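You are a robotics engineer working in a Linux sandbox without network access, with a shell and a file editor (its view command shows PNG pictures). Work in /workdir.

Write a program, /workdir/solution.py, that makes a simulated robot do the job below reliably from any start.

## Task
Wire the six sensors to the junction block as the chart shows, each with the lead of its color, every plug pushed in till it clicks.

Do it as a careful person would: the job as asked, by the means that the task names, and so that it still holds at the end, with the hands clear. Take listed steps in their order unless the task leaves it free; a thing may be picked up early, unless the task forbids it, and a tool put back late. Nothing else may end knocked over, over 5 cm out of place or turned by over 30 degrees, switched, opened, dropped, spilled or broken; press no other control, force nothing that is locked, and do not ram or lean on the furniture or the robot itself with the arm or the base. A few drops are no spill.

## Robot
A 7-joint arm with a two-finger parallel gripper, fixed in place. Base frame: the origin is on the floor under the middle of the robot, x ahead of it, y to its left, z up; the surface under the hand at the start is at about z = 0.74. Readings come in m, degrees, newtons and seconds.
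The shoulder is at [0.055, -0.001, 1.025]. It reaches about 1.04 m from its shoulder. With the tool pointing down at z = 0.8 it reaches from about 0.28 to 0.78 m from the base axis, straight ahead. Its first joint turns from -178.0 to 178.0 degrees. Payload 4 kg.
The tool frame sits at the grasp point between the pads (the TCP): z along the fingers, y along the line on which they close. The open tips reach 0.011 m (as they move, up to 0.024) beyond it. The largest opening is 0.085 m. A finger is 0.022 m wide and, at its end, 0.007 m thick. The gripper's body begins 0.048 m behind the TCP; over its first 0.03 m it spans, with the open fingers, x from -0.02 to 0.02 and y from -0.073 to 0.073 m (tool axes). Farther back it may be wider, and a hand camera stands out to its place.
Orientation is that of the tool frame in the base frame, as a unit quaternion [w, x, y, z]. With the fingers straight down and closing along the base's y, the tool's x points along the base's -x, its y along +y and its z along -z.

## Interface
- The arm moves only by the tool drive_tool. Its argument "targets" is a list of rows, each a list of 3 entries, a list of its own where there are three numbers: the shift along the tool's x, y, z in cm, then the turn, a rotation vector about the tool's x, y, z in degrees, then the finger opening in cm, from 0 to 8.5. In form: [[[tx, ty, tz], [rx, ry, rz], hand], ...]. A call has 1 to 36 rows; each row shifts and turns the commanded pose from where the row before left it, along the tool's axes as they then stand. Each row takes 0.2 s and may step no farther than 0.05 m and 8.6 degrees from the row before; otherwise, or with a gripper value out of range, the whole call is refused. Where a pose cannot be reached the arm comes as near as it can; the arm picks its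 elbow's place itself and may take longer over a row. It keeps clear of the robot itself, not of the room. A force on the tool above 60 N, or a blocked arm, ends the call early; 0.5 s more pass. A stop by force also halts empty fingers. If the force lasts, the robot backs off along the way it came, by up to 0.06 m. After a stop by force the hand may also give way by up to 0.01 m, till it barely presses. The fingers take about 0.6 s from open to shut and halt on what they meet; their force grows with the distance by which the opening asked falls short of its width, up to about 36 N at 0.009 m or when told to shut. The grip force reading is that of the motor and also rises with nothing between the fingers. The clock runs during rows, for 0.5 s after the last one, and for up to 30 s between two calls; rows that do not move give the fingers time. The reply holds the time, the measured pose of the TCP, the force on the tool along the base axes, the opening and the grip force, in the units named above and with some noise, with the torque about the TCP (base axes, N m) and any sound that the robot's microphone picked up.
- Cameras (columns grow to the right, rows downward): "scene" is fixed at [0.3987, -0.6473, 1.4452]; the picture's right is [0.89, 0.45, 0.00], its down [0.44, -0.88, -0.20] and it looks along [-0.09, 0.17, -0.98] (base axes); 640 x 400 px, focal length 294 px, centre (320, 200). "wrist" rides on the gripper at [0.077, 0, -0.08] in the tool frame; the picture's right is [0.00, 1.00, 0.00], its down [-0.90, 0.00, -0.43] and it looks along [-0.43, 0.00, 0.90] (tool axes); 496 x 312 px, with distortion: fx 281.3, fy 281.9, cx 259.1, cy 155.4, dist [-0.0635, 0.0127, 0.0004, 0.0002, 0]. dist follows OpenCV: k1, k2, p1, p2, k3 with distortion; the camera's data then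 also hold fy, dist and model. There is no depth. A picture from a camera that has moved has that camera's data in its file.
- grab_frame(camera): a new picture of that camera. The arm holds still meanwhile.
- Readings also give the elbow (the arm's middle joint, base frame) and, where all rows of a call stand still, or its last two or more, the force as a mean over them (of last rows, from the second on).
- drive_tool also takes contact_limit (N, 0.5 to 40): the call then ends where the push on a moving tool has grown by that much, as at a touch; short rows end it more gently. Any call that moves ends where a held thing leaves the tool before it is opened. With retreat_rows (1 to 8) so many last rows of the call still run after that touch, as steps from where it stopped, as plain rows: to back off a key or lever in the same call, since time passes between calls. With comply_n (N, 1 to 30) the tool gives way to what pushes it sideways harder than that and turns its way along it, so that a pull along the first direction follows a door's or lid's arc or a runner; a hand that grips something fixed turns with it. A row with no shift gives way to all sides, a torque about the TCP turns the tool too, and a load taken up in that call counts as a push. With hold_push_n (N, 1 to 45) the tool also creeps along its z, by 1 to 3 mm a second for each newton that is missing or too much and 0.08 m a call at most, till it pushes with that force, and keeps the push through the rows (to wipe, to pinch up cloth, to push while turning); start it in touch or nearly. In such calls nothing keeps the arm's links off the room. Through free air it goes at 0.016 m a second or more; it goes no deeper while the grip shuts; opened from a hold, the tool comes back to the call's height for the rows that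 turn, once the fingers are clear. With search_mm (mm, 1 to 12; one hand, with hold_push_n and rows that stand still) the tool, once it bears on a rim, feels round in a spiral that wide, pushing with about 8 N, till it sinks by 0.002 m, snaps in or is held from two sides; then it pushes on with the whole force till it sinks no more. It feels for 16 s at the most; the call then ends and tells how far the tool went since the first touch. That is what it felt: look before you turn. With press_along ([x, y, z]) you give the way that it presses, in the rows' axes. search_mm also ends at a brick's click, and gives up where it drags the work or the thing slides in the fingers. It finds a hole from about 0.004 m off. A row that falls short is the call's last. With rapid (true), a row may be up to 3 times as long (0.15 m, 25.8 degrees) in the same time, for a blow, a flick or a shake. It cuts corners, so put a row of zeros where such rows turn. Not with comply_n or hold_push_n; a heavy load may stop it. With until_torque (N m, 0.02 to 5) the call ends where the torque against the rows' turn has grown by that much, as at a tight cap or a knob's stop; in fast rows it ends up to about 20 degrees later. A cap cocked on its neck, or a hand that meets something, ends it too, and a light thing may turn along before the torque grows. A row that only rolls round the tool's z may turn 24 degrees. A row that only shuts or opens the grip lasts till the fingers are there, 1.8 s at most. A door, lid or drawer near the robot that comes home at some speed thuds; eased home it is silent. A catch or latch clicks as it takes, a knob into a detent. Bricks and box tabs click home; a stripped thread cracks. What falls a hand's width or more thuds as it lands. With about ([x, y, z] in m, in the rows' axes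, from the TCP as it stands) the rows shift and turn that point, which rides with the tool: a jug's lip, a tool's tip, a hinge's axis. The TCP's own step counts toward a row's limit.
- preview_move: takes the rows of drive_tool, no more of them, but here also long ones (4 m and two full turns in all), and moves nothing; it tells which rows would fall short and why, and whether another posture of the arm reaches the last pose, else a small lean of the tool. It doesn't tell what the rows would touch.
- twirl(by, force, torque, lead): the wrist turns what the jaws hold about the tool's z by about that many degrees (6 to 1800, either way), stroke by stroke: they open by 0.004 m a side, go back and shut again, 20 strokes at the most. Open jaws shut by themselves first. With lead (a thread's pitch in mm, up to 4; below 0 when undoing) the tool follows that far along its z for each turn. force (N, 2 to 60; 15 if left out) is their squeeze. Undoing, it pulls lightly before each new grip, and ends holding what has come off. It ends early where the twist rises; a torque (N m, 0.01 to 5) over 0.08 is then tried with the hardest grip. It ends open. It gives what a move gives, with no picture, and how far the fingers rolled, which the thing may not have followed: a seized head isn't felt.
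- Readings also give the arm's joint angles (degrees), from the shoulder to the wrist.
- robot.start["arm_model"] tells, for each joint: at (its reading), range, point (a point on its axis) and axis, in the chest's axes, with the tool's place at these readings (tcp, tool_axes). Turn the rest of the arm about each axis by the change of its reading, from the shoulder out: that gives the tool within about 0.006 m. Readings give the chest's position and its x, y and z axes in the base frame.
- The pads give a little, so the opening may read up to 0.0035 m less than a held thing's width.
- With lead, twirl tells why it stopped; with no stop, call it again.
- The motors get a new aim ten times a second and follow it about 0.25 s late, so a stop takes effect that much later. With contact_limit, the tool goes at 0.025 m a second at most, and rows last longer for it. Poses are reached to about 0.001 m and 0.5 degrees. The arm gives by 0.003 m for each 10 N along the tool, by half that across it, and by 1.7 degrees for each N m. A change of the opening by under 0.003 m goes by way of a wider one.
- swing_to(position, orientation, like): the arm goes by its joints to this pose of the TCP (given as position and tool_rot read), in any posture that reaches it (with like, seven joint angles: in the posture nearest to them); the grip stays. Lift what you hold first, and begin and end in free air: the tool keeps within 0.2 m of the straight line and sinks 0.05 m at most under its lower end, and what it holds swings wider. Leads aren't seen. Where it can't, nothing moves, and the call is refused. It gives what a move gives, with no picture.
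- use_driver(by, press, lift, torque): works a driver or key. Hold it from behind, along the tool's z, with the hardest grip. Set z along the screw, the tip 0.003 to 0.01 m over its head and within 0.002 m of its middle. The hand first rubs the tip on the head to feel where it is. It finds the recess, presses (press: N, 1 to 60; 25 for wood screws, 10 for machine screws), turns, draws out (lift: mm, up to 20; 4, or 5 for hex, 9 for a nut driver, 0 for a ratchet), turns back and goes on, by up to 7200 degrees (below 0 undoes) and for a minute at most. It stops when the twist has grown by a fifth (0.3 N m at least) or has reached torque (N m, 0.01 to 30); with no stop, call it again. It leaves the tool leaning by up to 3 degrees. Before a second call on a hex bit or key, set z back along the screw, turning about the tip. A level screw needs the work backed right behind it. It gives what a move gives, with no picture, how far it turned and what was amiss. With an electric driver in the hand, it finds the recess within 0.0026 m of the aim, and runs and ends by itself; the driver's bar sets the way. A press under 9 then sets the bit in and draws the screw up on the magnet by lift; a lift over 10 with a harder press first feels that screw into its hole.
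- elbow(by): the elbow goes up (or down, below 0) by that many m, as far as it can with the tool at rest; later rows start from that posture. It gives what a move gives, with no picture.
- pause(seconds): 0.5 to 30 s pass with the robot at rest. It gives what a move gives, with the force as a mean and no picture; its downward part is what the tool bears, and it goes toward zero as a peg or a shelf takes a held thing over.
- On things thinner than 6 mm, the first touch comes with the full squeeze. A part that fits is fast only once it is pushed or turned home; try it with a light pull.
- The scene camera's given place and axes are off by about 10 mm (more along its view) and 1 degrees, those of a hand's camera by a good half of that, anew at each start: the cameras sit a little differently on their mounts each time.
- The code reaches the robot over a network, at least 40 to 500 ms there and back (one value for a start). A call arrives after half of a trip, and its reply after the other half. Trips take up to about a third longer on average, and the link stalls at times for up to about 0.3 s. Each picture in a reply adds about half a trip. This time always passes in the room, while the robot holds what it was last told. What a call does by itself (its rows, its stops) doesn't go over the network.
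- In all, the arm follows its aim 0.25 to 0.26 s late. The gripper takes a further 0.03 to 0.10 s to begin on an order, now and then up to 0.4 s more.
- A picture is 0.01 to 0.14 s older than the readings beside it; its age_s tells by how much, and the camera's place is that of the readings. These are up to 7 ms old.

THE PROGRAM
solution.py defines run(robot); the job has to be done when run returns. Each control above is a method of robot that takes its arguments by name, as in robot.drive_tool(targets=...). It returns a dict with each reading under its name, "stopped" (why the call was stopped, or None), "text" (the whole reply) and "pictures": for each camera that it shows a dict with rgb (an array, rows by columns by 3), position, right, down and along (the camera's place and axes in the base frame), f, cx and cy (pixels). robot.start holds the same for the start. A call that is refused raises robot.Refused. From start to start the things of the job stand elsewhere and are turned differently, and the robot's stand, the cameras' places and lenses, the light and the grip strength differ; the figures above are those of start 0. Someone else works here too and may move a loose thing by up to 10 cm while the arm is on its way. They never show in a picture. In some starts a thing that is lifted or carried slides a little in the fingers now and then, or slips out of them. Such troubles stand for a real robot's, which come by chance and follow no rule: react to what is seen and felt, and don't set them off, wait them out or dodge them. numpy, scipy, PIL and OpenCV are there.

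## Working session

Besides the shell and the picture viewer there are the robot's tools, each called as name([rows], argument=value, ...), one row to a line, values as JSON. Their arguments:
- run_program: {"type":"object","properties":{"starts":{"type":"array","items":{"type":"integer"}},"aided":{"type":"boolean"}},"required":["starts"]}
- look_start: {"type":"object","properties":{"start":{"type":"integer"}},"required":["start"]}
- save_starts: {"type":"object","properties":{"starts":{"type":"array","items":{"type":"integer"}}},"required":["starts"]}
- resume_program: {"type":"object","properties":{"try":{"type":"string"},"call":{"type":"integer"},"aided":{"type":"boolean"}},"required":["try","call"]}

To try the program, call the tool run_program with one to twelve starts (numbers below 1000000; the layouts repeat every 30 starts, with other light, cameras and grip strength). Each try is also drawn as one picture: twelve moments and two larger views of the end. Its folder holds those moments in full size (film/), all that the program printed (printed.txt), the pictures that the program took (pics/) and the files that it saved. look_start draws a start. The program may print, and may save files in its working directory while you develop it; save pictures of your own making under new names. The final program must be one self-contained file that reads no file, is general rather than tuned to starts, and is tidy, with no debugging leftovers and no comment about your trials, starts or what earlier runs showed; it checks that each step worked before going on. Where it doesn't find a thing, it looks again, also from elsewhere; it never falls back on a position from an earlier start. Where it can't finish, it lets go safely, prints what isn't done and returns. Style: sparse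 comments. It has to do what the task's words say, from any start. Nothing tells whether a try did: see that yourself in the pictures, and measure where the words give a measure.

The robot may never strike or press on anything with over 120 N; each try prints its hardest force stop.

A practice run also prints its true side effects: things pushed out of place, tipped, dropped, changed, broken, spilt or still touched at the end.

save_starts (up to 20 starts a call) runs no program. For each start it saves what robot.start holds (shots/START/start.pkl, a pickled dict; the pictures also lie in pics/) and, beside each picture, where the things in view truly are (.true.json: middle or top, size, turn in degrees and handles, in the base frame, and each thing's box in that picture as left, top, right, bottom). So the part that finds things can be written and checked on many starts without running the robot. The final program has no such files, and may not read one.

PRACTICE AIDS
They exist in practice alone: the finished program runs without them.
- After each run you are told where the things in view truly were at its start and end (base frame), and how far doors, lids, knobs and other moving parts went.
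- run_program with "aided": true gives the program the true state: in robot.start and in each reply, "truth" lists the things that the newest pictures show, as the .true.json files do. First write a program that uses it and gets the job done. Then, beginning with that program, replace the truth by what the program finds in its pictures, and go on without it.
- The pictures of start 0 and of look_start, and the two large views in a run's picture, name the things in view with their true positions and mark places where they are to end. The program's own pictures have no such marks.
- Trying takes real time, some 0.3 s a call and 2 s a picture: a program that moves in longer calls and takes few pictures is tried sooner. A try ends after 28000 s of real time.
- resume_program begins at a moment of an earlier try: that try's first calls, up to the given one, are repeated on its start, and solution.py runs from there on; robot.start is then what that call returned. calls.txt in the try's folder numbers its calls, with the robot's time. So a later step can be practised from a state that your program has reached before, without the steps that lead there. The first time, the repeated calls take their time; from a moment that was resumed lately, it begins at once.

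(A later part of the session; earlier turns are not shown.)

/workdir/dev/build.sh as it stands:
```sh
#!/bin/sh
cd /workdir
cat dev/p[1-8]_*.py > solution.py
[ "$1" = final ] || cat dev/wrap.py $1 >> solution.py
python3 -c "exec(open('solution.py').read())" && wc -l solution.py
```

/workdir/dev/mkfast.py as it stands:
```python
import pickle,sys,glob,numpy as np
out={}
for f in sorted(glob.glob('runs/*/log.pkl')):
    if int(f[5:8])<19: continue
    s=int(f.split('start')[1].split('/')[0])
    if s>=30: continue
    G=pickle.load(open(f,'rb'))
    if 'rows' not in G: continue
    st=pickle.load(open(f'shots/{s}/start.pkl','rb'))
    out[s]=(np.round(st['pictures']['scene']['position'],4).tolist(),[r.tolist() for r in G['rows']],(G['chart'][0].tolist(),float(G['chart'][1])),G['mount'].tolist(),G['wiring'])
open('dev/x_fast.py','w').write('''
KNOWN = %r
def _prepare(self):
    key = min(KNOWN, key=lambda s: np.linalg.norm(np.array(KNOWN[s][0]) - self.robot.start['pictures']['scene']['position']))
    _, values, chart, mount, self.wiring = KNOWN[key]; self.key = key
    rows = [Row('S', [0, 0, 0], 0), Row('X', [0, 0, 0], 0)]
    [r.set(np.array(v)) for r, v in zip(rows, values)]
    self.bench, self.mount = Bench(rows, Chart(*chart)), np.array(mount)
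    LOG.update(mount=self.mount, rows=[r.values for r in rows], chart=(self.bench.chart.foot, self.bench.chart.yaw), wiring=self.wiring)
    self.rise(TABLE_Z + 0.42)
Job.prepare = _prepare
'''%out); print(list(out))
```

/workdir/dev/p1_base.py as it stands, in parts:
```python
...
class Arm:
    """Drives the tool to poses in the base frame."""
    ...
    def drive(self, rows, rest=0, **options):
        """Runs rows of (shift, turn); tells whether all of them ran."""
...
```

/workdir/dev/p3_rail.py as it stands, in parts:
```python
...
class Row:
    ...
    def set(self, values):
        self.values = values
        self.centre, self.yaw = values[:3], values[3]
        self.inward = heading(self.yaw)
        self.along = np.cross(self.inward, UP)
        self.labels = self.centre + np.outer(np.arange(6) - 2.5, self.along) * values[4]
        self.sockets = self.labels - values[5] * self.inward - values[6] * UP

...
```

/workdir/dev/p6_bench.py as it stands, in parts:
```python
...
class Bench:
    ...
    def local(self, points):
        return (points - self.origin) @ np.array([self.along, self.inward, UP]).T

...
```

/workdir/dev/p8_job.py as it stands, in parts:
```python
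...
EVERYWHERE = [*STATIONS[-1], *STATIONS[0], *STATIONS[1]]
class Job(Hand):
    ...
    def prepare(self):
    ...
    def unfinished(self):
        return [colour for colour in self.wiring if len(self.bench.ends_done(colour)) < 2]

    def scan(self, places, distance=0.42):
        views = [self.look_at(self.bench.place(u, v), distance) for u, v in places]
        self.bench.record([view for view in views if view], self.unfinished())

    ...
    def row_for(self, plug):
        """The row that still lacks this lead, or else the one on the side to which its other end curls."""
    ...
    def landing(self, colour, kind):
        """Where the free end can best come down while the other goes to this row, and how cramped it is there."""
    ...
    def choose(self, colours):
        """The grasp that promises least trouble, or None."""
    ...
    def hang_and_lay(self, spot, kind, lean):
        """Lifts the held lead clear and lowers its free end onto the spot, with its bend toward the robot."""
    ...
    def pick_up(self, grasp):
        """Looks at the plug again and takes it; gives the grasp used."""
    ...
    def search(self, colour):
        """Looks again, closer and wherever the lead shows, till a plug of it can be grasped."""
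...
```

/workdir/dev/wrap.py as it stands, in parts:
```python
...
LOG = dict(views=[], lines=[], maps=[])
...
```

run_program(starts=[2,4,7,16,19,22,25,11])

```text
start 2: the program ran to its end; ended at 1701 s after 712 calls; force stops 0; side effects: none; picture: runs/022_start2/film.png
truly, at the start (base frame, m): yellow lead middle [0.484, -0.331, 0.785]; yellow plug middle [0.582, -0.364, 0.747], turned -104.0 degrees; yellow plug middle [0.571, -0.408, 0.748], turned -104.0 degrees; green lead middle [0.414, 0.453, 0.743]; green plug middle [0.548, 0.457, 0.747], turned -98.0 degrees; green plug middle [0.542, 0.412, 0.747], turned -98.0 degrees; orange lead middle [0.384, -0.585, 0.743]; orange plug middle [0.515, -0.612, 0.747], turned -111.0 degrees; orange plug middle [0.499, -0.654, 0.747], turned -111.0 degrees; blue lead middle [0.59, 0.225, 0.743]; blue plug middle [0.724, 0.211, 0.747], turned -106.0 degrees; blue plug middle [0.712, 0.167, 0.747], turned -106.0 degrees; red lead middle [0.616, 0.361, 0.743]; red plug middle [0.75, 0.333, 0.747], turned -124.0 degrees; red plug middle [0.725, 0.296, 0.747], turned -124.0 degrees; white lead middle [0.457, -0.5, 0.743]
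truly, at the end (base frame, m): yellow lead middle [0.377, -0.014, 0.781]; yellow plug middle [0.454, 0.149, 0.779], turned -69.0 degrees; yellow plug middle [0.455, -0.189, 0.78], turned 87.0 degrees; green lead middle [0.373, -0.05, 0.789]; green plug middle [0.456, -0.23, 0.781], turned -90.0 degrees; green plug middle [0.457, 0.11, 0.78], turned -90.0 degrees; orange lead middle [0.382, -0.008, 0.785]; orange plug middle [0.456, -0.15, 0.78], turned -91.0 degrees; orange plug middle [0.454, 0.07, 0.78], turned -35.0 degrees; blue lead middle [0.373, -0.142, 0.764]; blue plug middle [0.456, -0.31, 0.78], turned -91.0 degrees; blue plug middle [0.456, 0.029, 0.78], turned -89.0 degrees; red lead middle [0.377, 0.029, 0.789]; red plug middle [0.454, 0.144, 0.747], turned 141.0 degrees; red plug middle [0.454, -0.01, 0.779], turned -91.0 degrees; white lead middle [0.356, -0.161, 0.761]
ABORTED
cpu 119 views 134 1698.0  ['637:line_up:the plug has turned in the fingers', '660:setdown', '1045:search red', '1092:drag red', '1146:search red', '1211:carry:the lead caught or slipped', '1213:carry:the lead caught or slipped', '1244:search red', '1301:drag red', '1322:carry:the lead caught or slipped', '1348:search red', '1409:drag red', '1511:setdown', '1693:search red']

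start 4: the program ran to its end; ended at 1305 s after 521 calls; force stops 0; side effects: none; picture: runs/022_start4/film.png
truly, at the start (base frame, m): yellow lead middle [0.099, -0.56, 0.744]; yellow plug middle [0.221, -0.59, 0.747], turned -150.0 degrees; yellow plug middle [0.182, -0.612, 0.747], turned -150.0 degrees; green lead middle [0.743, -0.093, 0.745]; green plug middle [0.83, -0.194, 0.747], turned -151.0 degrees; green plug middle [0.79, -0.216, 0.747], turned -151.0 degrees; orange lead middle [0.094, -0.744, 0.743]; orange plug middle [0.192, -0.835, 0.747], turned -143.0 degrees; orange plug middle [0.156, -0.862, 0.747], turned -143.0 degrees; blue lead middle [0.609, -0.203, 0.743]; blue plug middle [0.664, -0.316, 0.747], turned -149.0 degrees; blue plug middle [0.625, -0.339, 0.747], turned -149.0 degrees; red lead middle [0.73, 0.011, 0.743]; red plug middle [0.78, -0.113, 0.747], turned -167.0 degrees; red plug middle [0.736, -0.123, 0.747], turned -167.0 degrees; white lead middle [0.206, -0.637, 0.745]
truly, at the end (base frame, m): yellow lead middle [0.34, -0.233, 0.777]; yellow plug middle [0.259, -0.386, 0.78], turned -136.0 degrees; yellow plug middle [0.499, -0.146, 0.781], turned -134.0 degrees; green lead middle [0.29, -0.234, 0.771]; green plug middle [0.231, -0.414, 0.781], turned -136.0 degrees; green plug middle [0.471, -0.174, 0.781], turned -135.0 degrees; orange lead middle [0.293, -0.209, 0.762]; orange plug middle [0.287, -0.358, 0.781], turned -136.0 degrees; orange plug middle [0.443, -0.203, 0.78], turned -135.0 degrees; blue lead middle [0.243, -0.304, 0.764]; blue plug middle [0.174, -0.471, 0.781], turned -78.0 degrees; blue plug middle [0.414, -0.231, 0.78], turned -134.0 degrees; red lead middle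 [0.219, -0.33, 0.779]; red plug middle [0.147, -0.499, 0.78], turned 42.0 degrees; red plug middle [0.386, -0.259, 0.782], turned 141.0 degrees; white lead middle [0.212, -0.303, 0.765]
All six sensors are wired.
cpu 118 views 92 1301.8  ['990:search red', '1049:drag red']

start 7: the program ran to its end; ended at 1242 s after 554 calls; force stops 0; side effects: none; picture: runs/022_start7/film.png
truly, at the start (base frame, m): yellow lead middle [0.53, -0.368, 0.743]; yellow plug middle [0.663, -0.34, 0.747], turned -93.0 degrees; yellow plug middle [0.661, -0.385, 0.747], turned -93.0 degrees; green lead middle [0.379, 0.429, 0.745]; green plug middle [0.494, 0.5, 0.747], turned -68.0 degrees; green plug middle [0.509, 0.457, 0.749], turned -67.0 degrees; orange lead middle [0.618, -0.541, 0.743]; blue lead middle [0.555, 0.291, 0.743]; blue plug middle [0.687, 0.269, 0.747], turned -109.0 degrees; blue plug middle [0.672, 0.226, 0.747], turned -109.0 degrees; red lead middle [0.472, 0.42, 0.743]; red plug middle [0.608, 0.431, 0.747], turned -93.0 degrees; red plug middle [0.599, 0.387, 0.747], turned -90.0 degrees; white lead middle [0.519, -0.5, 0.743]; white plug middle [0.65, -0.473, 0.747], turned -88.0 degrees; white plug middle [0.652, -0.518, 0.747], turned -88.0 degrees
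truly, at the end (base frame, m): yellow lead middle [0.322, -0.197, 0.752]; yellow plug middle [0.456, -0.14, 0.781], turned -90.0 degrees; green lead middle [0.378, -0.01, 0.764]; green plug middle [0.456, -0.18, 0.781], turned -91.0 degrees; green plug middle [0.456, 0.16, 0.78], turned -90.0 degrees; orange lead middle [0.627, -0.581, 0.743]; orange plug middle [0.745, -0.639, 0.747], turned -154.0 degrees; orange plug middle [0.725, -0.644, 0.747], turned -137.0 degrees; blue lead middle [0.371, -0.093, 0.764]; blue plug middle [0.456, -0.26, 0.781], turned -91.0 degrees; blue plug middle [0.456, 0.079, 0.78], turned -89.0 degrees; red lead middle [0.384, -0.13, 0.773]; red plug middle [0.456, -0.3, 0.781], turned -90.0 degrees; red plug middle [0.456, 0.04, 0.781], turned -2.0 degrees; white lead middle [0.356, -0.111, 0.759]; white plug middle [0.456, -0.22, 0.78], turned -90.0 degrees
.work()
    ~~~~~~~~^^
  File "solution.py", line 1587, in work
    while self.advance():
          ~~~~~~~~~~~~^^
  File "solution.py", line 1559, in advance
    self.drag(colour)
    ~~~~~~~~~^^^^^^^^
  File "solution.py", line 1627, in g
    r = f(self, *a, **k)
  File "solution.py", line 1374, in drag
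    cost += np.random.default_rng(self.failures[colour]).uniform(0, 0.1, len(cost))
            ~~~~~~~~~~~~~~~~~~~~~^^^^^^^^^^^^^^^^^^^^^^^
  File "numpy/random/_generator.pyx", line 5082, in numpy.random._generator.default_rng
  File "numpy/random/_pcg64.pyx", line 123, in numpy.random._pcg64.PCG64.__init__
  File "numpy/random/bit_generator.pyx", line 535, in numpy.random.bit_generator.BitGenerator.__init__
  File "numpy/random/bit_generator.pyx", line 307, in numpy.random.bit_generator.SeedSequence.__init__
TypeError: SeedSequence expects int or sequence of ints for entropy not 1.5

cpu 131 views 117 1242.1  ['465:sight:the plug is not where it was', '842:sight:the plug is not where it was', '966:search yellow', '1002:sight:the plug is not where it was', '1039:sight:the plug is not where it was', '1077:sight:the plug is not where it was', '1102:search orange', "1159:close_on:something is in the fingers' way", '1188:search orange', '1242:drag orange']

start 16: the program ran to its end; ended at 1625 s after 773 calls; force stops 0; side effects: none; picture: runs/022_start16/film.png
truly, at the start (base frame, m): yellow lead middle [0.593, -0.226, 0.745]; yellow plug middle [0.689, -0.132, 0.748], turned -56.0 degrees; yellow plug middle [0.714, -0.169, 0.748], turned -56.0 degrees; green lead middle [0.365, 0.628, 0.743]; green plug middle [0.493, 0.668, 0.747], turned -82.0 degrees; green plug middle [0.499, 0.623, 0.747], turned -82.0 degrees; orange lead middle [0.539, -0.44, 0.743]; orange plug middle [0.67, -0.413, 0.747], turned -88.0 degrees; orange plug middle [0.672, -0.458, 0.747], turned -88.0 degrees; blue lead middle [0.468, 0.399, 0.743]; blue plug middle [0.576, 0.451, 0.747], turned -54.0 degrees; blue plug middle [0.602, 0.415, 0.747],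 turned -54.0 degrees; red lead middle [0.61, 0.563, 0.743]; white lead middle [0.611, -0.202, 0.744]; white plug middle [0.734, -0.254, 0.747], turned -122.0 degrees; white plug middle [0.712, -0.292, 0.747], turned -121.0 degrees
truly, at the end (base frame, m): yellow lead middle [0.518, -0.181, 0.753]; yellow plug middle [0.634, -0.124, 0.747], turned -51.0 degrees; yellow plug middle [0.642, -0.145, 0.748], turned -77.0 degrees; green lead middle [0.394, 0.14, 0.776]; green plug middle [0.456, -0.03, 0.781], turned 1.0 degrees; green plug middle [0.456, 0.31, 0.781], turned -90.0 degrees; orange lead middle [0.357, 0.158, 0.761]; orange plug middle [0.456, 0.05, 0.78], turned -90.0 degrees; orange plug middle [0.456, 0.27, 0.781], turned -89.0 degrees; blue lead middle [0.38, 0.061, 0.769]; blue plug middle [0.456, -0.11, 0.781], turned -91.0 degrees; blue plug middle [0.456, 0.229, 0.78], turned -89.0 degrees; red lead middle [0.37, 0.021, 0.771]; red plug middle [0.456, -0.15, 0.781], turned -91.0 degrees; red plug middle [0.456, 0.19, 0.781], turned -90.0 degrees; white lead middle [0.487, -0.073, 0.825]
ABORTED
cpu 187 views 179 1624.6  ["565:close_on:something is in the fingers' way", '584:search green', '631:drag green', '951:sight:the plug is not where it was', '1055:search white', '1123:drag white', '1172:search white', '1245:drag white', '1245:drag:the lead offers no hold', '1268:search white', '1339:drag white', '1339:drag:the lead offers no hold', '1363:search white', '1432:drag white', '1432:drag:the lead offers no hold', '1456:search white', '1529:drag white', '1529:drag:the lead offers no hold', '1586:sight:the plug is not where it was', '1624:sight:the plug is not where it was']

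start 19: the program ran to its end; ended at 1104 s after 446 calls; force stops 0; side effects: none; picture: runs/022_start19/film.png
truly, at the start (base frame, m): yellow lead middle [0.627, 0.127, 0.743]; yellow plug middle [0.726, 0.219, 0.747], turned -80.0 degrees; yellow plug middle [0.734, 0.175, 0.747], turned -80.0 degrees; green lead middle [0.164, 0.711, 0.743]; green plug middle [0.237, 0.821, 0.747], turned -39.0 degrees; green plug middle [0.272, 0.793, 0.747], turned -39.0 degrees; orange lead middle [0.717, -0.151, 0.743]; orange plug middle [0.783, -0.034, 0.747], turned -39.0 degrees; orange plug middle [0.818, -0.063, 0.747], turned -39.0 degrees; blue lead middle [0.284, 0.625, 0.743]; blue plug middle [0.326, 0.74, 0.747], turned -24.0 degrees; blue plug middle [0.367, 0.721, 0.747], turned -24.0 degrees; red lead middle [0.074, 0.517, 0.743]; red plug middle [0.135, 0.636, 0.747], turned -36.0 degrees; red plug middle [0.171, 0.61, 0.747], turned -36.0 degrees; white lead middle [0.759, 0.161, 0.743]
truly, at the end (base frame, m): yellow lead middle [0.284, 0.328, 0.766]; yellow plug middle [0.457, 0.26, 0.779], turned -46.0 degrees; yellow plug middle [0.217, 0.5, 0.78], turned -45.0 degrees; green lead middle [0.309, 0.294, 0.769]; green plug middle [0.485, 0.231, 0.78], turned -45.0 degrees; green plug middle [0.245, 0.471, 0.78], turned -45.0 degrees; orange lead middle [0.278, 0.291, 0.768]; orange plug middle [0.429, 0.287, 0.78], turned -45.0 degrees; orange plug middle [0.273, 0.443, 0.781], turned -45.0 degrees; blue lead middle [0.362, 0.241, 0.763]; blue plug middle [0.542, 0.175, 0.78], turned -45.0 degrees; blue plug middle [0.301, 0.414, 0.781], turned -45.0 degrees; red lead middle [0.393, 0.209, 0.765]; red plug middle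 [0.57, 0.146, 0.78], turned -45.0 degrees; red plug middle [0.33, 0.386, 0.781], turned -44.0 degrees; white lead middle [0.364, 0.205, 0.772]
All six sensors are wired.
cpu 80 views 74 1101.3  []

start 22: the program ran to its end; ended at 1701 s after 694 calls; force stops 0; side effects: none; picture: runs/022_start22/film.png
truly, at the start (base frame, m): yellow lead middle [0.19, -0.505, 0.776]; yellow plug middle [0.188, -0.615, 0.747], turned -171.0 degrees; yellow plug middle [0.144, -0.621, 0.748], turned -169.0 degrees; green lead middle [0.829, 0.012, 0.742]; green plug middle [0.885, -0.11, 0.747], turned -165.0 degrees; green plug middle [0.841, -0.122, 0.747], turned -165.0 degrees; orange lead middle [0.127, -0.727, 0.743]; orange plug middle [0.228, -0.813, 0.747], turned -169.0 degrees; orange plug middle [0.184, -0.822, 0.747], turned -169.0 degrees; blue lead middle [0.664, -0.143, 0.743]; blue plug middle [0.776, -0.217, 0.747], turned -133.0 degrees; blue plug middle [0.745, -0.25, 0.747], turned -133.0 degrees; red lead middle [0.621, -0.022, 0.743]; red plug middle [0.733, -0.096, 0.747], turned -133.0 degrees; red plug middle [0.703, -0.129, 0.747], turned -133.0 degrees; white lead middle [0.098, -0.649, 0.743]
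truly, at the end (base frame, m): yellow lead middle [0.321, -0.206, 0.768]; yellow plug middle [0.259, -0.386, 0.78], turned -136.0 degrees; yellow plug middle [0.498, -0.146, 0.781], turned -14.0 degrees; green lead middle [0.292, -0.236, 0.766]; green plug middle [0.231, -0.414, 0.781], turned -135.0 degrees; green plug middle [0.471, -0.174, 0.781], turned -135.0 degrees; orange lead middle [0.412, -0.222, 0.804]; orange plug middle [0.528, -0.132, 0.763], turned -118.0 degrees; orange plug middle [0.443, -0.202, 0.781], turned -135.0 degrees; blue lead middle [0.693, -0.198, 0.743]; blue plug middle [0.77, -0.323, 0.748], turned -156.0 degrees; blue plug middle [0.733, -0.301, 0.747], turned -131.0 degrees; red lead middle [0.208, -0.321, 0.768]; red plug middle [0.146, -0.499, 0.781], turned -136.0 degrees; red plug middle [0.386, -0.259, 0.78], turned -134.0 degrees; white lead middle [0.207, -0.295, 0.76]
ABORTED
cpu 197 views 146 1691.0  ['405:search yellow', '464:drag yellow', '623:push False []', '630:reseat', '658:push False []', '1168:search orange', '1226:drag orange', '1283:search orange', '1355:drag orange', '1355:drag:the lead offers no hold', '1385:search orange', '1457:drag orange', '1457:drag:the lead offers no hold', '1488:search orange', '1559:drag orange', '1559:drag:the lead offers no hold', '1589:search orange', '1660:drag orange', '1660:drag:the lead offers no hold', '1691:search blue']

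start 25: the program ran to its end; ended at 1165 s after 435 calls; force stops 0; side effects: none; picture: runs/022_start25/film.png
truly, at the start (base frame, m): yellow lead middle [0.583, 0.105, 0.744]; yellow plug middle [0.688, 0.19, 0.747], turned -66.0 degrees; yellow plug middle [0.707, 0.149, 0.747], turned -66.0 degrees; green lead middle [0.044, 0.75, 0.743]; green plug middle [0.141, 0.843, 0.747], turned -56.0 degrees; green plug middle [0.167, 0.806, 0.747], turned -56.0 degrees; orange lead middle [0.699, -0.138, 0.743]; orange plug middle [0.752, -0.016, 0.747], turned -33.0 degrees; orange plug middle [0.79, -0.04, 0.747], turned -33.0 degrees; blue lead middle [0.257, 0.611, 0.744]; blue plug middle [0.376, 0.668, 0.747], turned -69.0 degrees; blue plug middle [0.392, 0.626, 0.747], turned -69.0 degrees; red lead middle [0.225, 0.675, 0.743]; red plug middle [0.312, 0.777, 0.747], turned -50.0 degrees; red plug middle [0.341, 0.742, 0.747], turned -50.0 degrees; white lead middle [0.817, 0.129, 0.743]
truly, at the end (base frame, m): yellow lead middle [0.278, 0.322, 0.766]; yellow plug middle [0.457, 0.259, 0.78], turned -46.0 degrees; yellow plug middle [0.216, 0.499, 0.78], turned -44.0 degrees; green lead middle [0.306, 0.292, 0.77]; green plug middle [0.485, 0.231, 0.781], turned -45.0 degrees; green plug middle [0.245, 0.471, 0.78], turned -45.0 degrees; orange lead middle [0.279, 0.293, 0.765]; orange plug middle [0.428, 0.288, 0.78], turned -46.0 degrees; orange plug middle [0.273, 0.443, 0.781], turned -45.0 degrees; blue lead middle [0.366, 0.236, 0.765]; blue plug middle [0.542, 0.174, 0.781], turned -45.0 degrees; blue plug middle [0.301, 0.414, 0.78], turned -44.0 degrees; red lead middle [0.39, 0.208, 0.771]; red plug middle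 [0.57, 0.146, 0.78], turned -45.0 degrees; red plug middle [0.33, 0.386, 0.78], turned -45.0 degrees; white lead middle [0.362, 0.204, 0.769]
All six sensors are wired.
cpu 73 views 73 1161.3  []

start 11: the program ran to its end; ended at 1450 s after 590 calls; force stops 0; side effects: none; picture: runs/022_start11/film.png
truly, at the start (base frame, m): yellow lead middle [0.112, -0.577, 0.744]; yellow plug middle [0.24, -0.568, 0.747], turned -134.0 degrees; yellow plug middle [0.208, -0.6, 0.747], turned -134.0 degrees; green lead middle [0.793, -0.104, 0.743]; green plug middle [0.842, -0.229, 0.747], turned -168.0 degrees; green plug middle [0.798, -0.238, 0.747], turned -167.0 degrees; orange lead middle [0.068, -0.774, 0.743]; orange plug middle [0.191, -0.827, 0.747], turned -123.0 degrees; orange plug middle [0.167, -0.865, 0.747], turned -123.0 degrees; blue lead middle [0.593, -0.111, 0.743]; blue plug middle [0.712, -0.174, 0.747], turned -128.0 degrees; blue plug middle [0.684, -0.21, 0.747], turned -128.0 degrees; red lead middle [0.701, 0.005, 0.743]; red plug middle [0.781, -0.103, 0.748], turned -153.0 degrees; red plug middle [0.74, -0.123, 0.747], turned -153.0 degrees; white lead middle [0.149, -0.718, 0.743]
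truly, at the end (base frame, m): yellow lead middle [0.327, -0.224, 0.79]; yellow plug middle [0.259, -0.386, 0.78], turned -136.0 degrees; yellow plug middle [0.499, -0.146, 0.78], turned -135.0 degrees; green lead middle [0.813, -0.159, 0.743]; green plug middle [0.85, -0.288, 0.747], turned -173.0 degrees; green plug middle [0.831, -0.289, 0.747], turned -165.0 degrees; orange lead middle [0.292, -0.209, 0.764]; orange plug middle [0.287, -0.358, 0.78], turned -135.0 degrees; orange plug middle [0.443, -0.203, 0.78], turned -135.0 degrees; blue lead middle [0.236, -0.293, 0.764]; blue plug middle [0.174, -0.471, 0.78], turned -135.0 degrees; blue plug middle [0.414, -0.231, 0.78], turned -134.0 degrees; red lead middle [0.209, -0.322, 0.764]; red plug middle [0.146, -0.499, 0.781], turned -136.0 degrees; red plug middle [0.386, -0.259, 0.78], turned -134.0 degrees; white lead middle [0.208, -0.293, 0.762]
ABORTED
cpu 164 views 126 1449.5  ['621:carry:the lead caught or slipped', '743:sight:the plug is not where it was', '958:sight:the plug is not where it was', "1010:close_on:something is in the fingers' way", '1135:sight:the plug is not where it was', "1268:close_on:something is in the fingers' way", '1292:search green', "1342:close_on:something is in the fingers' way", '1363:search green', "1449:close_on:something is in the fingers' way"]
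```

```bash
cd /workdir; cat > dev/show.sh <<'E'
#!/bin/sh
# run from to
grep -v -e '   view' -e ' scan ' -e 'drive {.contact_limit.: [4-9]}' -e 'hold_push' runs/$1/log.txt | awk -v a=$2 -v b=$3 '$1>=a && $1<=b' | cut -c1-${4:-135}
E
chmod +x dev/show.sh; for s in 2 4 7 11 16 19 22 25; do echo "== $s"; grep -e ' take ' runs/022_start$s/log.txt | awk '{print $3,$4,$6}' | tr '\n' ' ' | sed 's/\[/ /g; s/,//g' ; echo; done
```

```text
== 2
white 0.361 0.105 y7 white 0.398 0.013 y-30 blue -0.269 0.231 y-16 blue -0.38 0.003 y35 orange 0.51 0.036 y-20 orange 0.308 0.011 y-42 orange -0.173 0.173 y42 yellow 0.065 -0.09 y-157 yellow 0.301 -0.017 y-81 red -0.399 0.245 y-34 red -0.165 -0.075 y46 red -0.279 -0.019 y42 green -0.513 0.061 y-8 green -0.42 -0.029 y32 
== 4
blue -0.203 0.201 y-14 blue -0.447 0.008 y25 white 0.354 0.235 y-34 white 0.424 -0.064 y-56 yellow 0.259 0.094 y-16 yellow 0.399 -0.148 y-109 orange 0.454 0.246 y-7 orange 0.261 -0.036 y-35 green -0.269 0.333 y-46 green -0.434 0.039 y32 red 0.423 0.182 y-12 red 0.399 -0.014 y-26 
== 7
white 0.423 0.17 y2 white 0.433 -0.005 y-40 blue -0.278 0.192 y-20 blue -0.392 -0.013 y40 green -0.505 0.027 y25 green -0.459 -0.003 y36 red -0.445 0.176 y-49 red -0.285 0.09 y9 yellow 0.29 0.183 y-3 orange 0.585 0.266 y-65 
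== 11
red -0.437 0.13 y-19 red -0.371 -0.009 y46 blue -0.334 0.151 y7 blue -0.4 -0.025 y43 white 0.322 0.239 y27 white 0.41 -0.029 y-39 white 0.373 -0.057 y-37 orange 0.451 0.247 y11 orange 0.302 -0.054 y-49 green -0.386 0.312 y-29 yellow 0.589 0.171 y-104 yellow 0.442 -0.199 y-133 green -0.386 0.311 y-29 green -0.386 0.312 y-30 green -0.386 0.312 y-30 
== 16
blue -0.312 0.123 y36 blue -0.411 0.004 y55 orange 0.513 0.189 y2 orange 0.311 -0.01 y-42 green -0.522 0.019 y7 green -0.303 0.031 y-4 green -0.411 -0.021 y129 red -0.421 0.257 y-9 red -0.305 -0.02 y33 white 0.35 0.254 y-32 
== 19
yellow 0.305 0.138 y-35 yellow 0.415 -0.043 y-81 red -0.359 0.022 y7 red -0.347 -0.032 y43 orange 0.528 -0.001 y5 orange 0.315 -0.026 y-46 green -0.417 0.223 y5 green -0.433 0.025 y29 blue -0.341 0.223 y20 blue 0.425 -0.007 y-40 white 0.576 0.18 y-99 white 0.507 0.017 y-88 
== 22
white 0.327 0.165 y18 white 0.424 -0.013 y-41 yellow 0.107 0.113 y74 yellow 0.091 0.162 y10 yellow -0.25 -0.027 y0 red -0.405 0.108 y1 red -0.357 -0.025 y44 green -0.512 0.201 y-30 green -0.458 0.007 y34 orange 0.447 0.232 y-35 
== 25
blue -0.218 0.19 y-24 blue -0.407 -0.03 y50 yellow 0.3 0.091 y-21 yellow 0.381 -0.035 y-54 orange 0.494 -0.01 y12 orange 0.319 -0.03 y-47 red -0.334 0.236 y-5 red -0.352 -0.023 y44 green -0.503 0.157 y-11 green -0.455 0.011 y33 white 0.351 0.239 y32 white 0.42 -0.011 y-38 
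```

View /workdir/runs/022_start19/film.png

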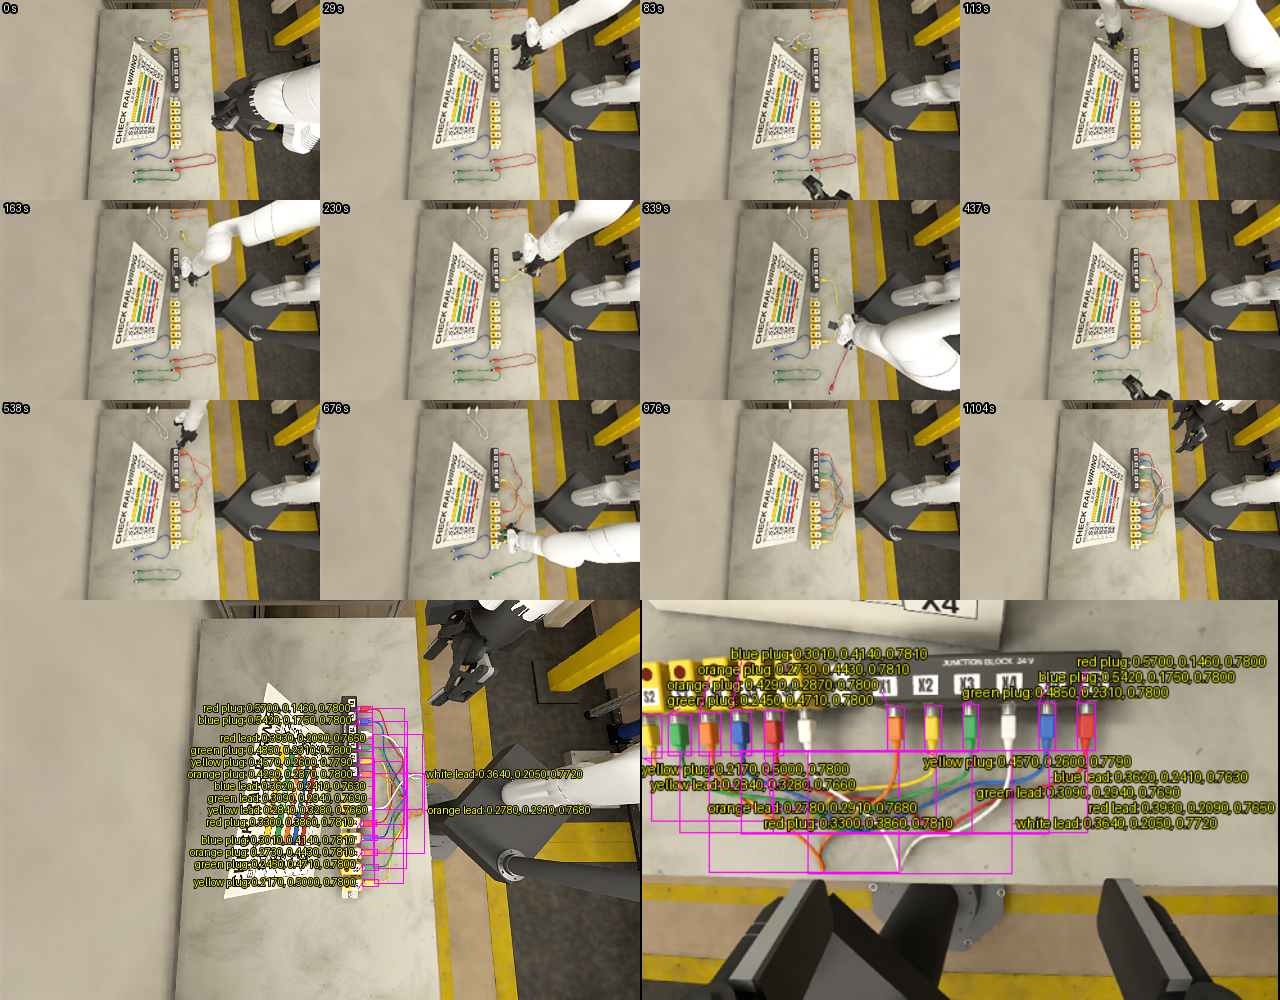

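View /workdir/runs/022_start2/film.png

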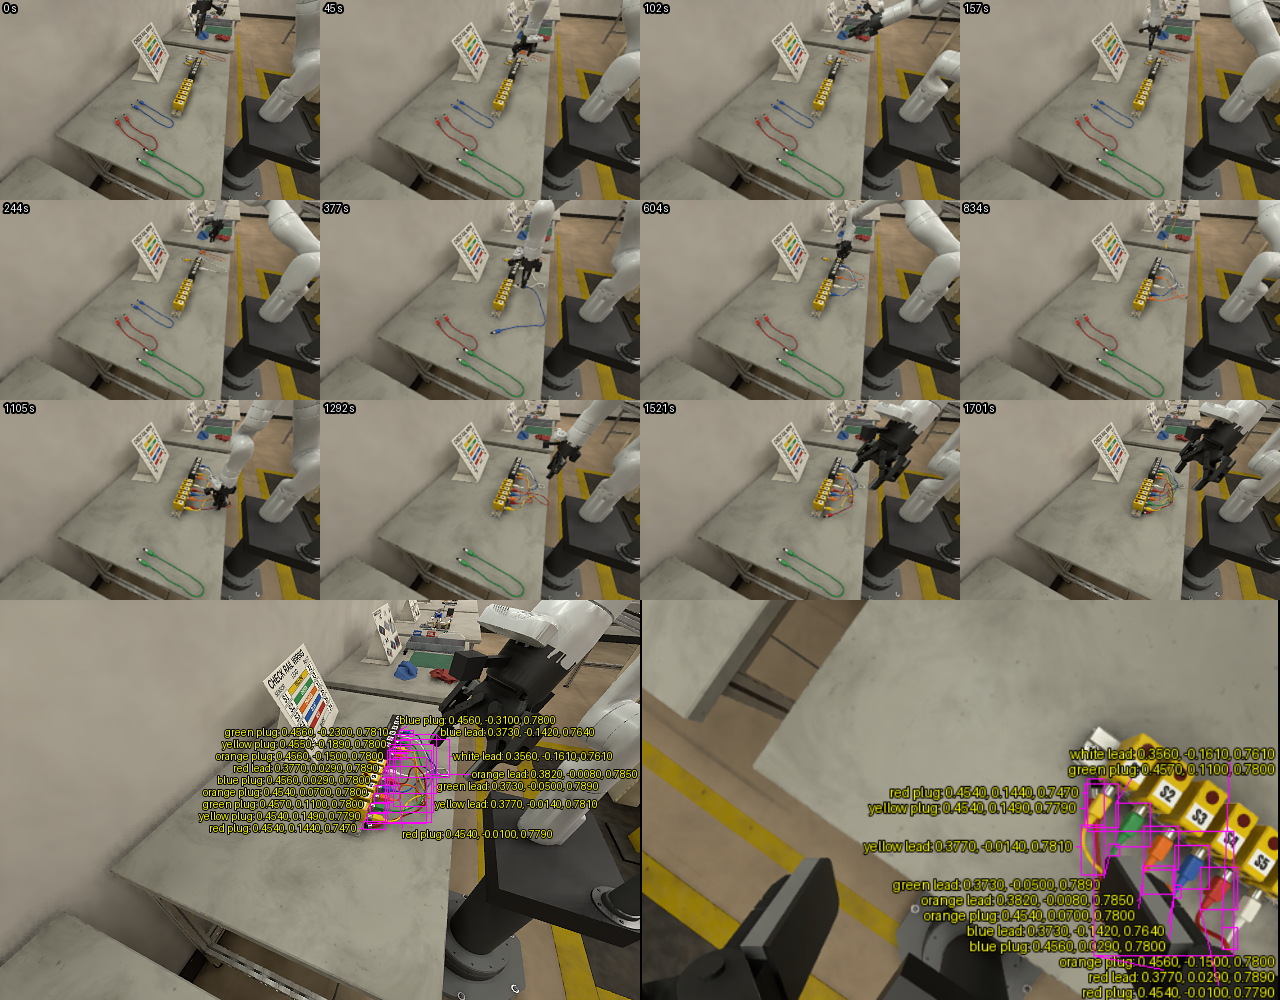

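```bash
cd /workdir; dev/show.sh 022_start2 570 700 | grep -v -e WIRE -e ' sight'; echo; dev/show.sh 022_start2 930 1520 | grep -v -e WIRE -e ' sight' -e ' took' -e refit
```

```text
 572.0  pushed True ['snap'] off [-0.4  1.3  0.9]
 590.4  take orange[0.308, 0.011, 0.007] y-42 p0 b0.92 n0.92 crowded flip1 tilt-10 roll16 op0.026 cost2.9 direct
 603.5  took 0.0162 c[0.8, -0.0, 25.6] pitch-10.1 yaw0.0 off [ 0.1 -0.8  0.2]
 637.6  refit c[-0.9, -0.1, 25.4] pitch-11.2 yaw-0.3 0.015
 637.6 !! TROUBLE in line_up the plug has turned in the fingers | None | w 0.015 [-0.17, -0.056, 0.085] 
 660.7  set down [-0.18, 0.18, 0.0]

 939.6  pushed True ['snap'] off [ 0.1  0.1 -0.1]
 966.2  take red[-0.399, 0.245, 0.007] y-34 p0 b0.92 n0.80 flip1 tilt10 roll0 op0.026 cost0.3 direct
 974.6  land [-0.42, -0.0, 0.0]
1033.6  pushed True ['snap'] off [-0.4  1.1  0.7]
1045.4 SEARCH red
1092.3 DRAG red
1146.8 SEARCH red
1197.8  take red[-0.165, -0.075, 0.007] y46 p0 b0.95 n0.78 crowded flip1 tilt10 roll-9 op0.026 cost2.2 direct
1211.1      drive {'contact_limit': 10} stop=row 8: the force on the tool chang heard=None F=[0.8, 0.9, -4.8] w=0.0153 j= 
1211.1 !! TROUBLE in carry the lead caught or slipped | stopped in row 8: the force on the tool changed by as much as was asked; the co
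1213.9      drive {'contact_limit': 10} stop=row 4: the force on the tool chang heard=None F=[1.3, -5.3, -4.8] w=0.0153 j= 
1213.9 !! TROUBLE in carry the lead caught or slipped | stopped in row 4: the force on the tool changed by as much as was asked; the co
1244.2 SEARCH red
1301.5 DRAG red
1322.7      drive {'contact_limit': 10} stop=row 16: the force on the tool chan heard=None F=[-1.4, -1.8, -5.9] w=0.0032 j= 
1322.7 !! TROUBLE in carry the lead caught or slipped | stopped in row 16: the force on the tool changed by as much as was asked; the c
1348.6 SEARCH red
1409.7 DRAG red
1482.3  take red[-0.279, -0.019, 0.007] y42 p0 b0.92 n0.63 flip-1 tilt40 roll16 op0.026 cost7.5 INDIRECT
1511.1  set down [-0.4, -0.04, 0.0]
```

View /workdir/runs/022_start11/film.png

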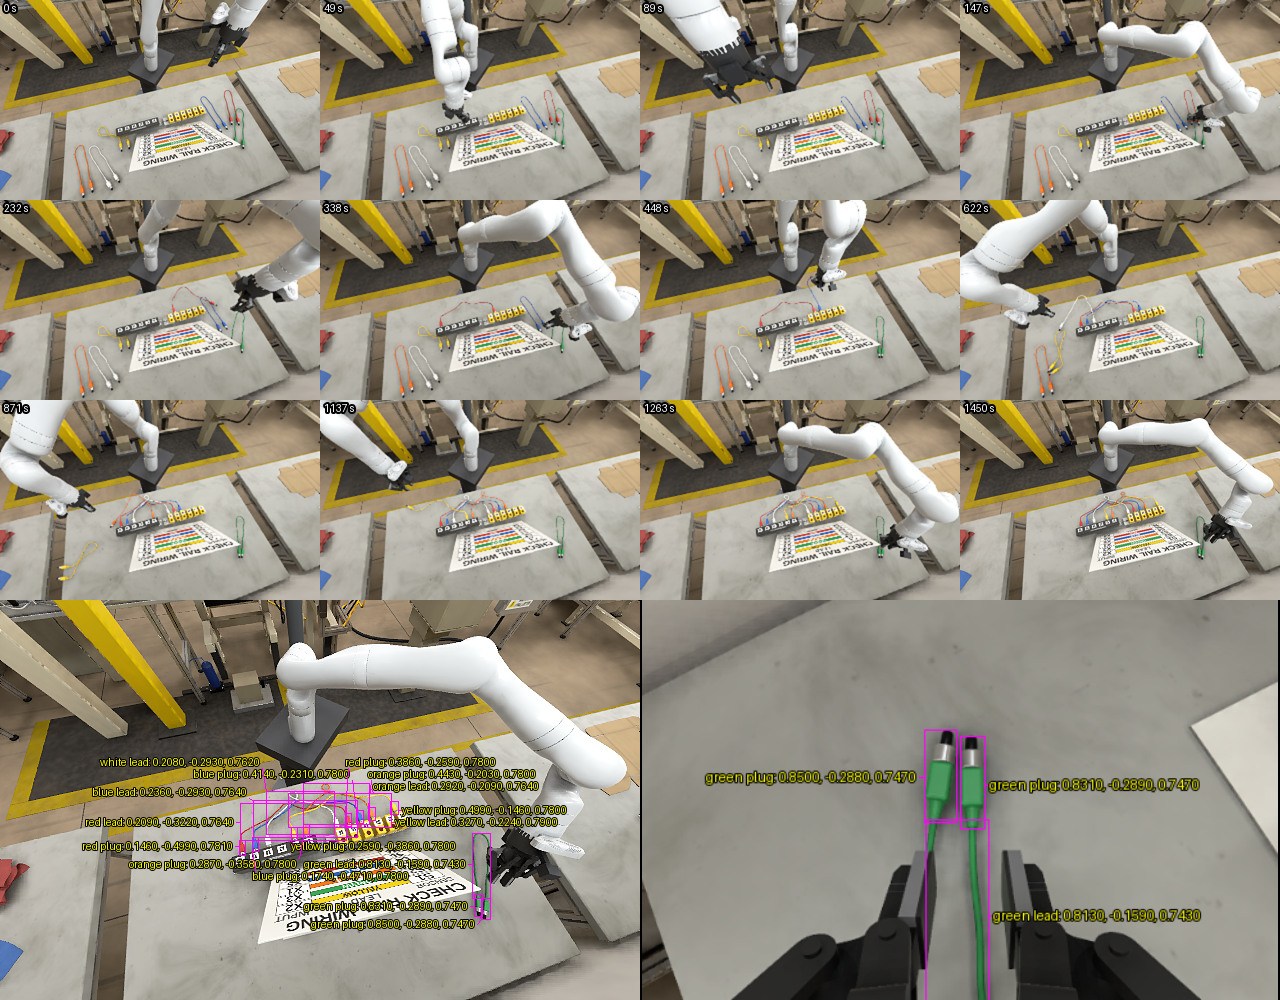

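```bash
cd /workdir; dev/show.sh 022_start11 590 660 | grep -v -e ' sight' -e refit; dev/show.sh 022_start11 720 745;  dev/show.sh 022_start11 930 1012 ; grep ' scan ' runs/022_start11/log.txt | awk '{t=$1; n=split($0,a,";"); s=""; for(i=1;i<=n;i++) if (a[i]~/green/) {sub(/.*green/,"",a[i]); sub(/, 0.007. /," ",a[i]); sub(/ p0.*/,"",a[i]); s=s a[i]}; print t,s}' | head -14
```

```text
 598.0 WIRE white[0.41, -0.027, 0.007] y-39 p0 b0.87 n0.75 crowded flip1 tilt0 roll0 op0.026 cost0.0 direct ['X']
 605.4  take white[0.41, -0.029, 0.007] y-39 p0 b0.90 n0.91 crowded flip1 tilt0 roll0 op0.026 cost0.0 direct
 614.1  took 0.0155 c[0.2, -0.0, 20.1] pitch0.1 yaw0.0 off [ 2.4 -0.   2. ]
 621.8      drive {'contact_limit': 10} stop=row 11: the held thing left the to heard=thud F=[0.5, 0.3, -0.2] w=0.0001 j= 
 621.8 !! TROUBLE in carry the lead caught or slipped | stopped in row 11: the held thing left the tool; the commanded pose is now the 
 647.9 WIRE white[0.374, -0.055, 0.007] y-36 p0 b0.85 n0.74 flip1 tilt0 roll0 op0.026 cost0.0 direct ['X']
 659.4  take white[0.373, -0.057, 0.007] y-37 p0 b0.87 n0.91 flip1 tilt0 roll0 op0.026 cost0.0 direct
 727.0 WIRE yellow[0.355, -0.247, 0.007] y50 p0 b0.90 n0.37 crowded flip1 tilt0 roll0 op0.026 cost0.0 direct []
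 743.5 !! TROUBLE in sight the plug is not where it was | None | w 0.0257 [0.357, -0.247, 0.116] 
 943.9 WIRE yellow[0.369, -0.242, 0.007] y52 p0 b0.83 n0.42 crowded flip1 tilt0 roll0 op0.026 cost0.0 direct []
 958.6 !! TROUBLE in sight the plug is not where it was | None | w 0.0259 [0.369, -0.243, 0.116] 
 985.5 WIRE green[-0.391, 0.312, 0.007] y-16 p0 b0.86 n0.76 crowded flip1 tilt30 roll0 op0.026 cost1.0 direct []
1002.3  sight green[-0.386, 0.312, 0.007] y-29 p0 b0.91 n0.80 crowded
1002.3  take green[-0.386, 0.312, 0.007] y-29 p0 b0.91 n0.80 crowded flip1 tilt20 roll9 op0.026 cost1.7 direct
1010.5 !! TROUBLE in close_on something is in the fingers' way | None | w 0.0265 [-0.389, 0.272, 0.11] 
120.6 [-0.399, 0.252 y-32[-0.436, 0.278 y-34
218.6 [-0.368, 0.25 y-42[-0.399, 0.252 y-32[-0.436, 0.278 y-34
311.8 [-0.368, 0.251 y-42[-0.418, 0.295 y-36
413.7 [-0.418, 0.295 y-36
499.4 [-0.387, 0.312 y-30[-0.402, 0.318 y-37
598.0 [-0.387, 0.312 y-30[-0.402, 0.318 y-37
647.9 [-0.391, 0.312 y-15
727.0 [-0.391, 0.312 y-15
770.4 [-0.387, 0.312 y-30[-0.402, 0.317 y-38
867.2 [-0.387, 0.312 y-30[-0.402, 0.317 y-38
943.9 [-0.387, 0.312 y-30[-0.402, 0.317 y-38
985.5 [-0.391, 0.312 y-16
1032.5 [-0.387, 0.312 y-30[-0.402, 0.318 y-38
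1125.6 [-0.387, 0.312 y-30[-0.402, 0.318 y-38
```

```bash
cd /workdir; cat > dev/moves.py <<'E'
import re,sys,glob,numpy as np
for f in sorted(glob.glob('runs/%s_*/log.txt'%sys.argv[1])):
    last={}; handled=set(); since=[]; out=[]
    for l in open(f):
        t=l.split()[0]
        m=re.search(r' (?:take|DRAG) ([a-z]+)',l)
        if m: handled.add(m[1]); since.append(m[1])
        if ' scan ' in l:
            P={}
            for c,u,v,y in re.findall(r'([a-z]+)\[(\S+), (\S+), \S+\] y(\S+)',l): P.setdefault(c,[]).append((float(u),float(v),int(y)))
            for c,ps in P.items():
                if c in handled: continue
                if c in last:
                    d=[min(np.hypot(p[0]-q[0],p[1]-q[1]) for q in last[c]) for p in ps]
                    if max(d)>0.02: out.append('%s %s after %s: %s'%(t,c,'+'.join(dict.fromkeys(since[-2:])),' '.join('(%.2f %.2f %d)%s'%(*p,'*'*(x>0.02)) for p,x in zip(ps,d))))
                else: out.append('   %s %s'%(c,' '.join('(%.2f %.2f)'%p[:2] for p in ps))) 
                last[c]=ps
    moved={o.split()[1] for o in out if o[0]!=' '}
    print(f.split('/')[1]); [print('  ',o) for o in out if o[0]!=' ' or o.split()[0] in moved]
E
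python3 dev/moves.py 022 | cut -c1-150
```

```text
Traceback (most recent call last):
  File "/workdir/dev/moves.py", line 15, in <module>
    if max(d)>0.02: out.append('%s %s after %s: %s'%(t,c,'+'.join(dict.fromkeys(since[-2:])),' '.join('(%.2f %.2f %d)%s'%(*p,'*'*(x>0.02)) for p,x in zip(ps,d))))
                                                                                             ~~~~~~~~^^^^^^^^^^^^^^^^^^^^^^^^^^^^^^^^^^^^^^^^^^^^^^^^^^^^^^^^^^^
  File "/workdir/dev/moves.py", line 15, in <genexpr>
    if max(d)>0.02: out.append('%s %s after %s: %s'%(t,c,'+'.join(dict.fromkeys(since[-2:])),' '.join('(%.2f %.2f %d)%s'%(*p,'*'*(x>0.02)) for p,x in zip(ps,d))))
                                                                                                                             ~~~^^~~~~~~~
TypeError: can't multiply sequence by non-int of type 'numpy.bool'
```

```bash
cd /workdir; sed -i "s/'\*'\*(x>0.02)/'*'*bool(x>0.02)/" dev/moves.py; python3 dev/moves.py 022 | cut -c1-130
```

```text
022_start11
      yellow (0.28 0.09) (0.23 0.09)
      green (-0.40 0.25) (-0.44 0.28)
   218.6 yellow after red: (-0.35 -0.24 -51)* (0.28 0.09 0) (0.23 0.09 0)
   218.6 green after red: (-0.37 0.25 -42)* (-0.40 0.25 -32) (-0.44 0.28 -34)
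   311.8 green after red: (-0.37 0.25 -42) (-0.42 0.29 -36)*
   499.4 green after blue: (-0.39 0.31 -30)* (-0.40 0.32 -37)*
   598.0 yellow after blue+white: (0.35 -0.25 50)* (0.44 0.15 -48)* (0.43 0.18 -76)* (0.23 0.09 0)
   943.9 yellow after orange: (0.59 0.12 -102)* (0.59 0.17 -104)* (0.37 -0.24 52)
022_start16
      yellow (0.27 0.23) (0.23 0.21) (-0.05 -0.26) (0.14 -0.26)
   691.5 yellow after green: (0.28 0.22 24) (0.24 0.21 35) (-0.30 -0.26 -51)* (0.14 -0.26 132)
   940.9 yellow after red: (-0.30 -0.26 -54)* (0.28 0.22 24) (0.24 0.21 35) (0.14 -0.26 132)
   973.1 yellow after red: (0.28 0.22 23) (0.24 0.21 35) (-0.05 -0.26 -132)* (0.13 -0.26 131)
   1055.7 yellow after red+white: (0.24 0.16 56)* (0.25 0.18 33)* (-0.05 -0.26 -132) (0.13 -0.26 131)
   1089.4 yellow after red+white: (0.23 -0.32 37)* (0.25 0.18 32) (0.24 0.16 55) (-0.05 -0.26 -131)
   1117.7 yellow after red+white: (0.28 0.13 21)* (0.24 0.16 55) (0.25 0.18 33) (0.23 -0.32 37) (-0.05 -0.26 -131)
   1172.0 yellow after white: (0.24 0.16 10) (0.23 0.15 39)* (-0.30 -0.26 -55)* (-0.05 -0.26 -132) (0.14 -0.26 132)* (0.23 -0.32 3
   1268.7 yellow after white: (0.24 0.16 10) (0.23 0.15 39) (-0.30 -0.26 -57)* (-0.05 -0.26 -131)* (0.13 -0.26 132)* (0.23 -0.32 3
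   1363.1 yellow after white: (0.24 0.16 10) (0.23 0.15 39) (-0.30 -0.26 -55) (-0.05 -0.26 -132)* (0.14 -0.26 132)* (0.23 -0.32 37
   1456.3 yellow after white: (0.24 0.16 10) (0.23 0.15 39) (-0.05 -0.26 -131)* (0.23 -0.32 38)
   1481.5 yellow after white: (0.24 0.16 10) (0.23 0.15 39) (0.14 -0.26 132)* (0.23 -0.32 38)
   1552.9 yellow after white: (0.24 0.16 11) (0.23 0.15 39) (-0.05 -0.26 -131)* (0.14 -0.26 132)* (0.23 -0.32 36)
022_start19
      white (0.37 0.23) (0.33 0.25)
   273.1 white after yellow: (0.58 0.13 -98)* (0.58 0.18 -100)*
022_start2
      yellow (0.31 0.09) (0.26 0.10) (0.05 -0.27)
   239.7 yellow after white: (0.33 0.12 -13)* (0.05 -0.27 119)
   312.0 yellow after white: (0.33 0.12 -14) (0.32 0.13 -16)* (0.05 -0.27 119)
   582.5 yellow after blue+orange: (0.34 0.14 0) (0.31 -0.23 59)* (0.05 -0.27 119)
   682.3 yellow after orange: (0.07 -0.09 -163)* (0.05 -0.27 118) (-0.14 -0.27 -123)* (0.12 0.06 -87)*
022_start22
      yellow (0.33 0.06) (0.30 0.09) (-0.33 -0.27) (0.18 0.02)
      blue (-0.39 0.22) (-0.35 0.22)
      orange (0.45 0.23) (0.41 0.26)
   213.3 yellow after white: (0.35 0.13 -7)* (0.19 0.18 28)* (-0.33 -0.27 -79) (0.18 0.02 152)
   291.2 orange after white: (0.45 0.23 -33) (0.44 0.27 -37)*
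   291.2 yellow after white: (0.17 0.14 62)* (0.11 0.11 74)* (-0.33 -0.27 -79) (0.18 0.02 152)
   772.8 blue after yellow+red: (-0.32 0.29 -21)*
022_start25
022_start4
      red (-0.44 0.13) (-0.47 0.15)
      green (-0.41 0.23) (-0.45 0.24)
   322.6 red after blue: (-0.41 0.19 -26)* (-0.42 0.20 -53)*
   322.6 green after blue: (-0.27 0.33 -45)*
   912.0 red after orange+green: (-0.40 0.20 -25) (-0.41 0.22 -39)*
022_start7
      red (-0.44 0.12) (-0.48 0.13)
      orange (0.46 0.27) (0.50 0.25)
   366.4 red after white+blue: (-0.45 0.14 -1)* (-0.48 0.13 -3)
   583.5 red after blue+green: (-0.45 0.18 -49)* (-0.48 0.13 -3)
   1140.4 orange after red+yellow: (0.58 0.27 -65)*
```

```bash
cd /workdir; python3 dev/mkfast.py; cat > dev/x_watch.py <<'E'
_drv2 = Arm.drive
WATCH = dict(job=None, last={})
def _peek(arm):
    job = WATCH['job']; r = arm.robot.grab_frame(camera='scene'); P = {}
    for t in r['truth']:
        if t['name'].endswith('plug'): P.setdefault(t['name'][:-5], []).append(job.bench.local(np.array(t['centre'])))
    s = ''
    for c, ps in P.items():
        old = WATCH['last'].get(c)
        if old is None or max(min(np.linalg.norm(p - q) for q in old) for p in ps) > 0.004:
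            s += ' %s' % c[0] + ''.join('(%d %d%s)' % (*(1000 * p[:2]), ' z%d' % (1000 * p[2]) if p[2] > 0.011 else '') for p in ps); WATCH['last'][c] = ps
    LOG['lines'].append('%6.1f W %s' % (r['time_s'], s))
def _chunk(self, rows, rest=0, **o):
    rows = list(rows)
    if not WATCH['job'] or 'hold_push_n' in o or not rows or o.get('contact_limit', 10) != 10: return _drv2(self, rows, rest, **o)
    n = 3 if o else 10
    for i in range(0, len(rows), n):
        if not _drv2(self, rows[i:i + n], rest if i + n >= len(rows) else 0, **o): return False
        _peek(self)
    return True
Arm.drive = _chunk
def _work(self):
    self.prepare(); self.scan(EVERYWHERE)
    g = self.pick_up(self.choose(self.unfinished())); kind = self.row_for(g.plug)
    WATCH['job'] = self; _peek(self.arm)
    self.hang_and_lay(self.landing(g.plug.colour, kind)[0], kind, g.style[2])
    for _ in range(12):
        self.arm.drive([], rest=15); _peek(self.arm)
Job.work = _work
Job.let_go = lambda s: None
Job.rise = (lambda f: lambda s, *a: None if s.held else f(s, *a))(Job.rise)
E
dev/build.sh "dev/x_fast.py dev/x_watch.py"
```

```text
[16, 2, 25, 7, 11, 19, 22, 4]
1736 solution.py
```

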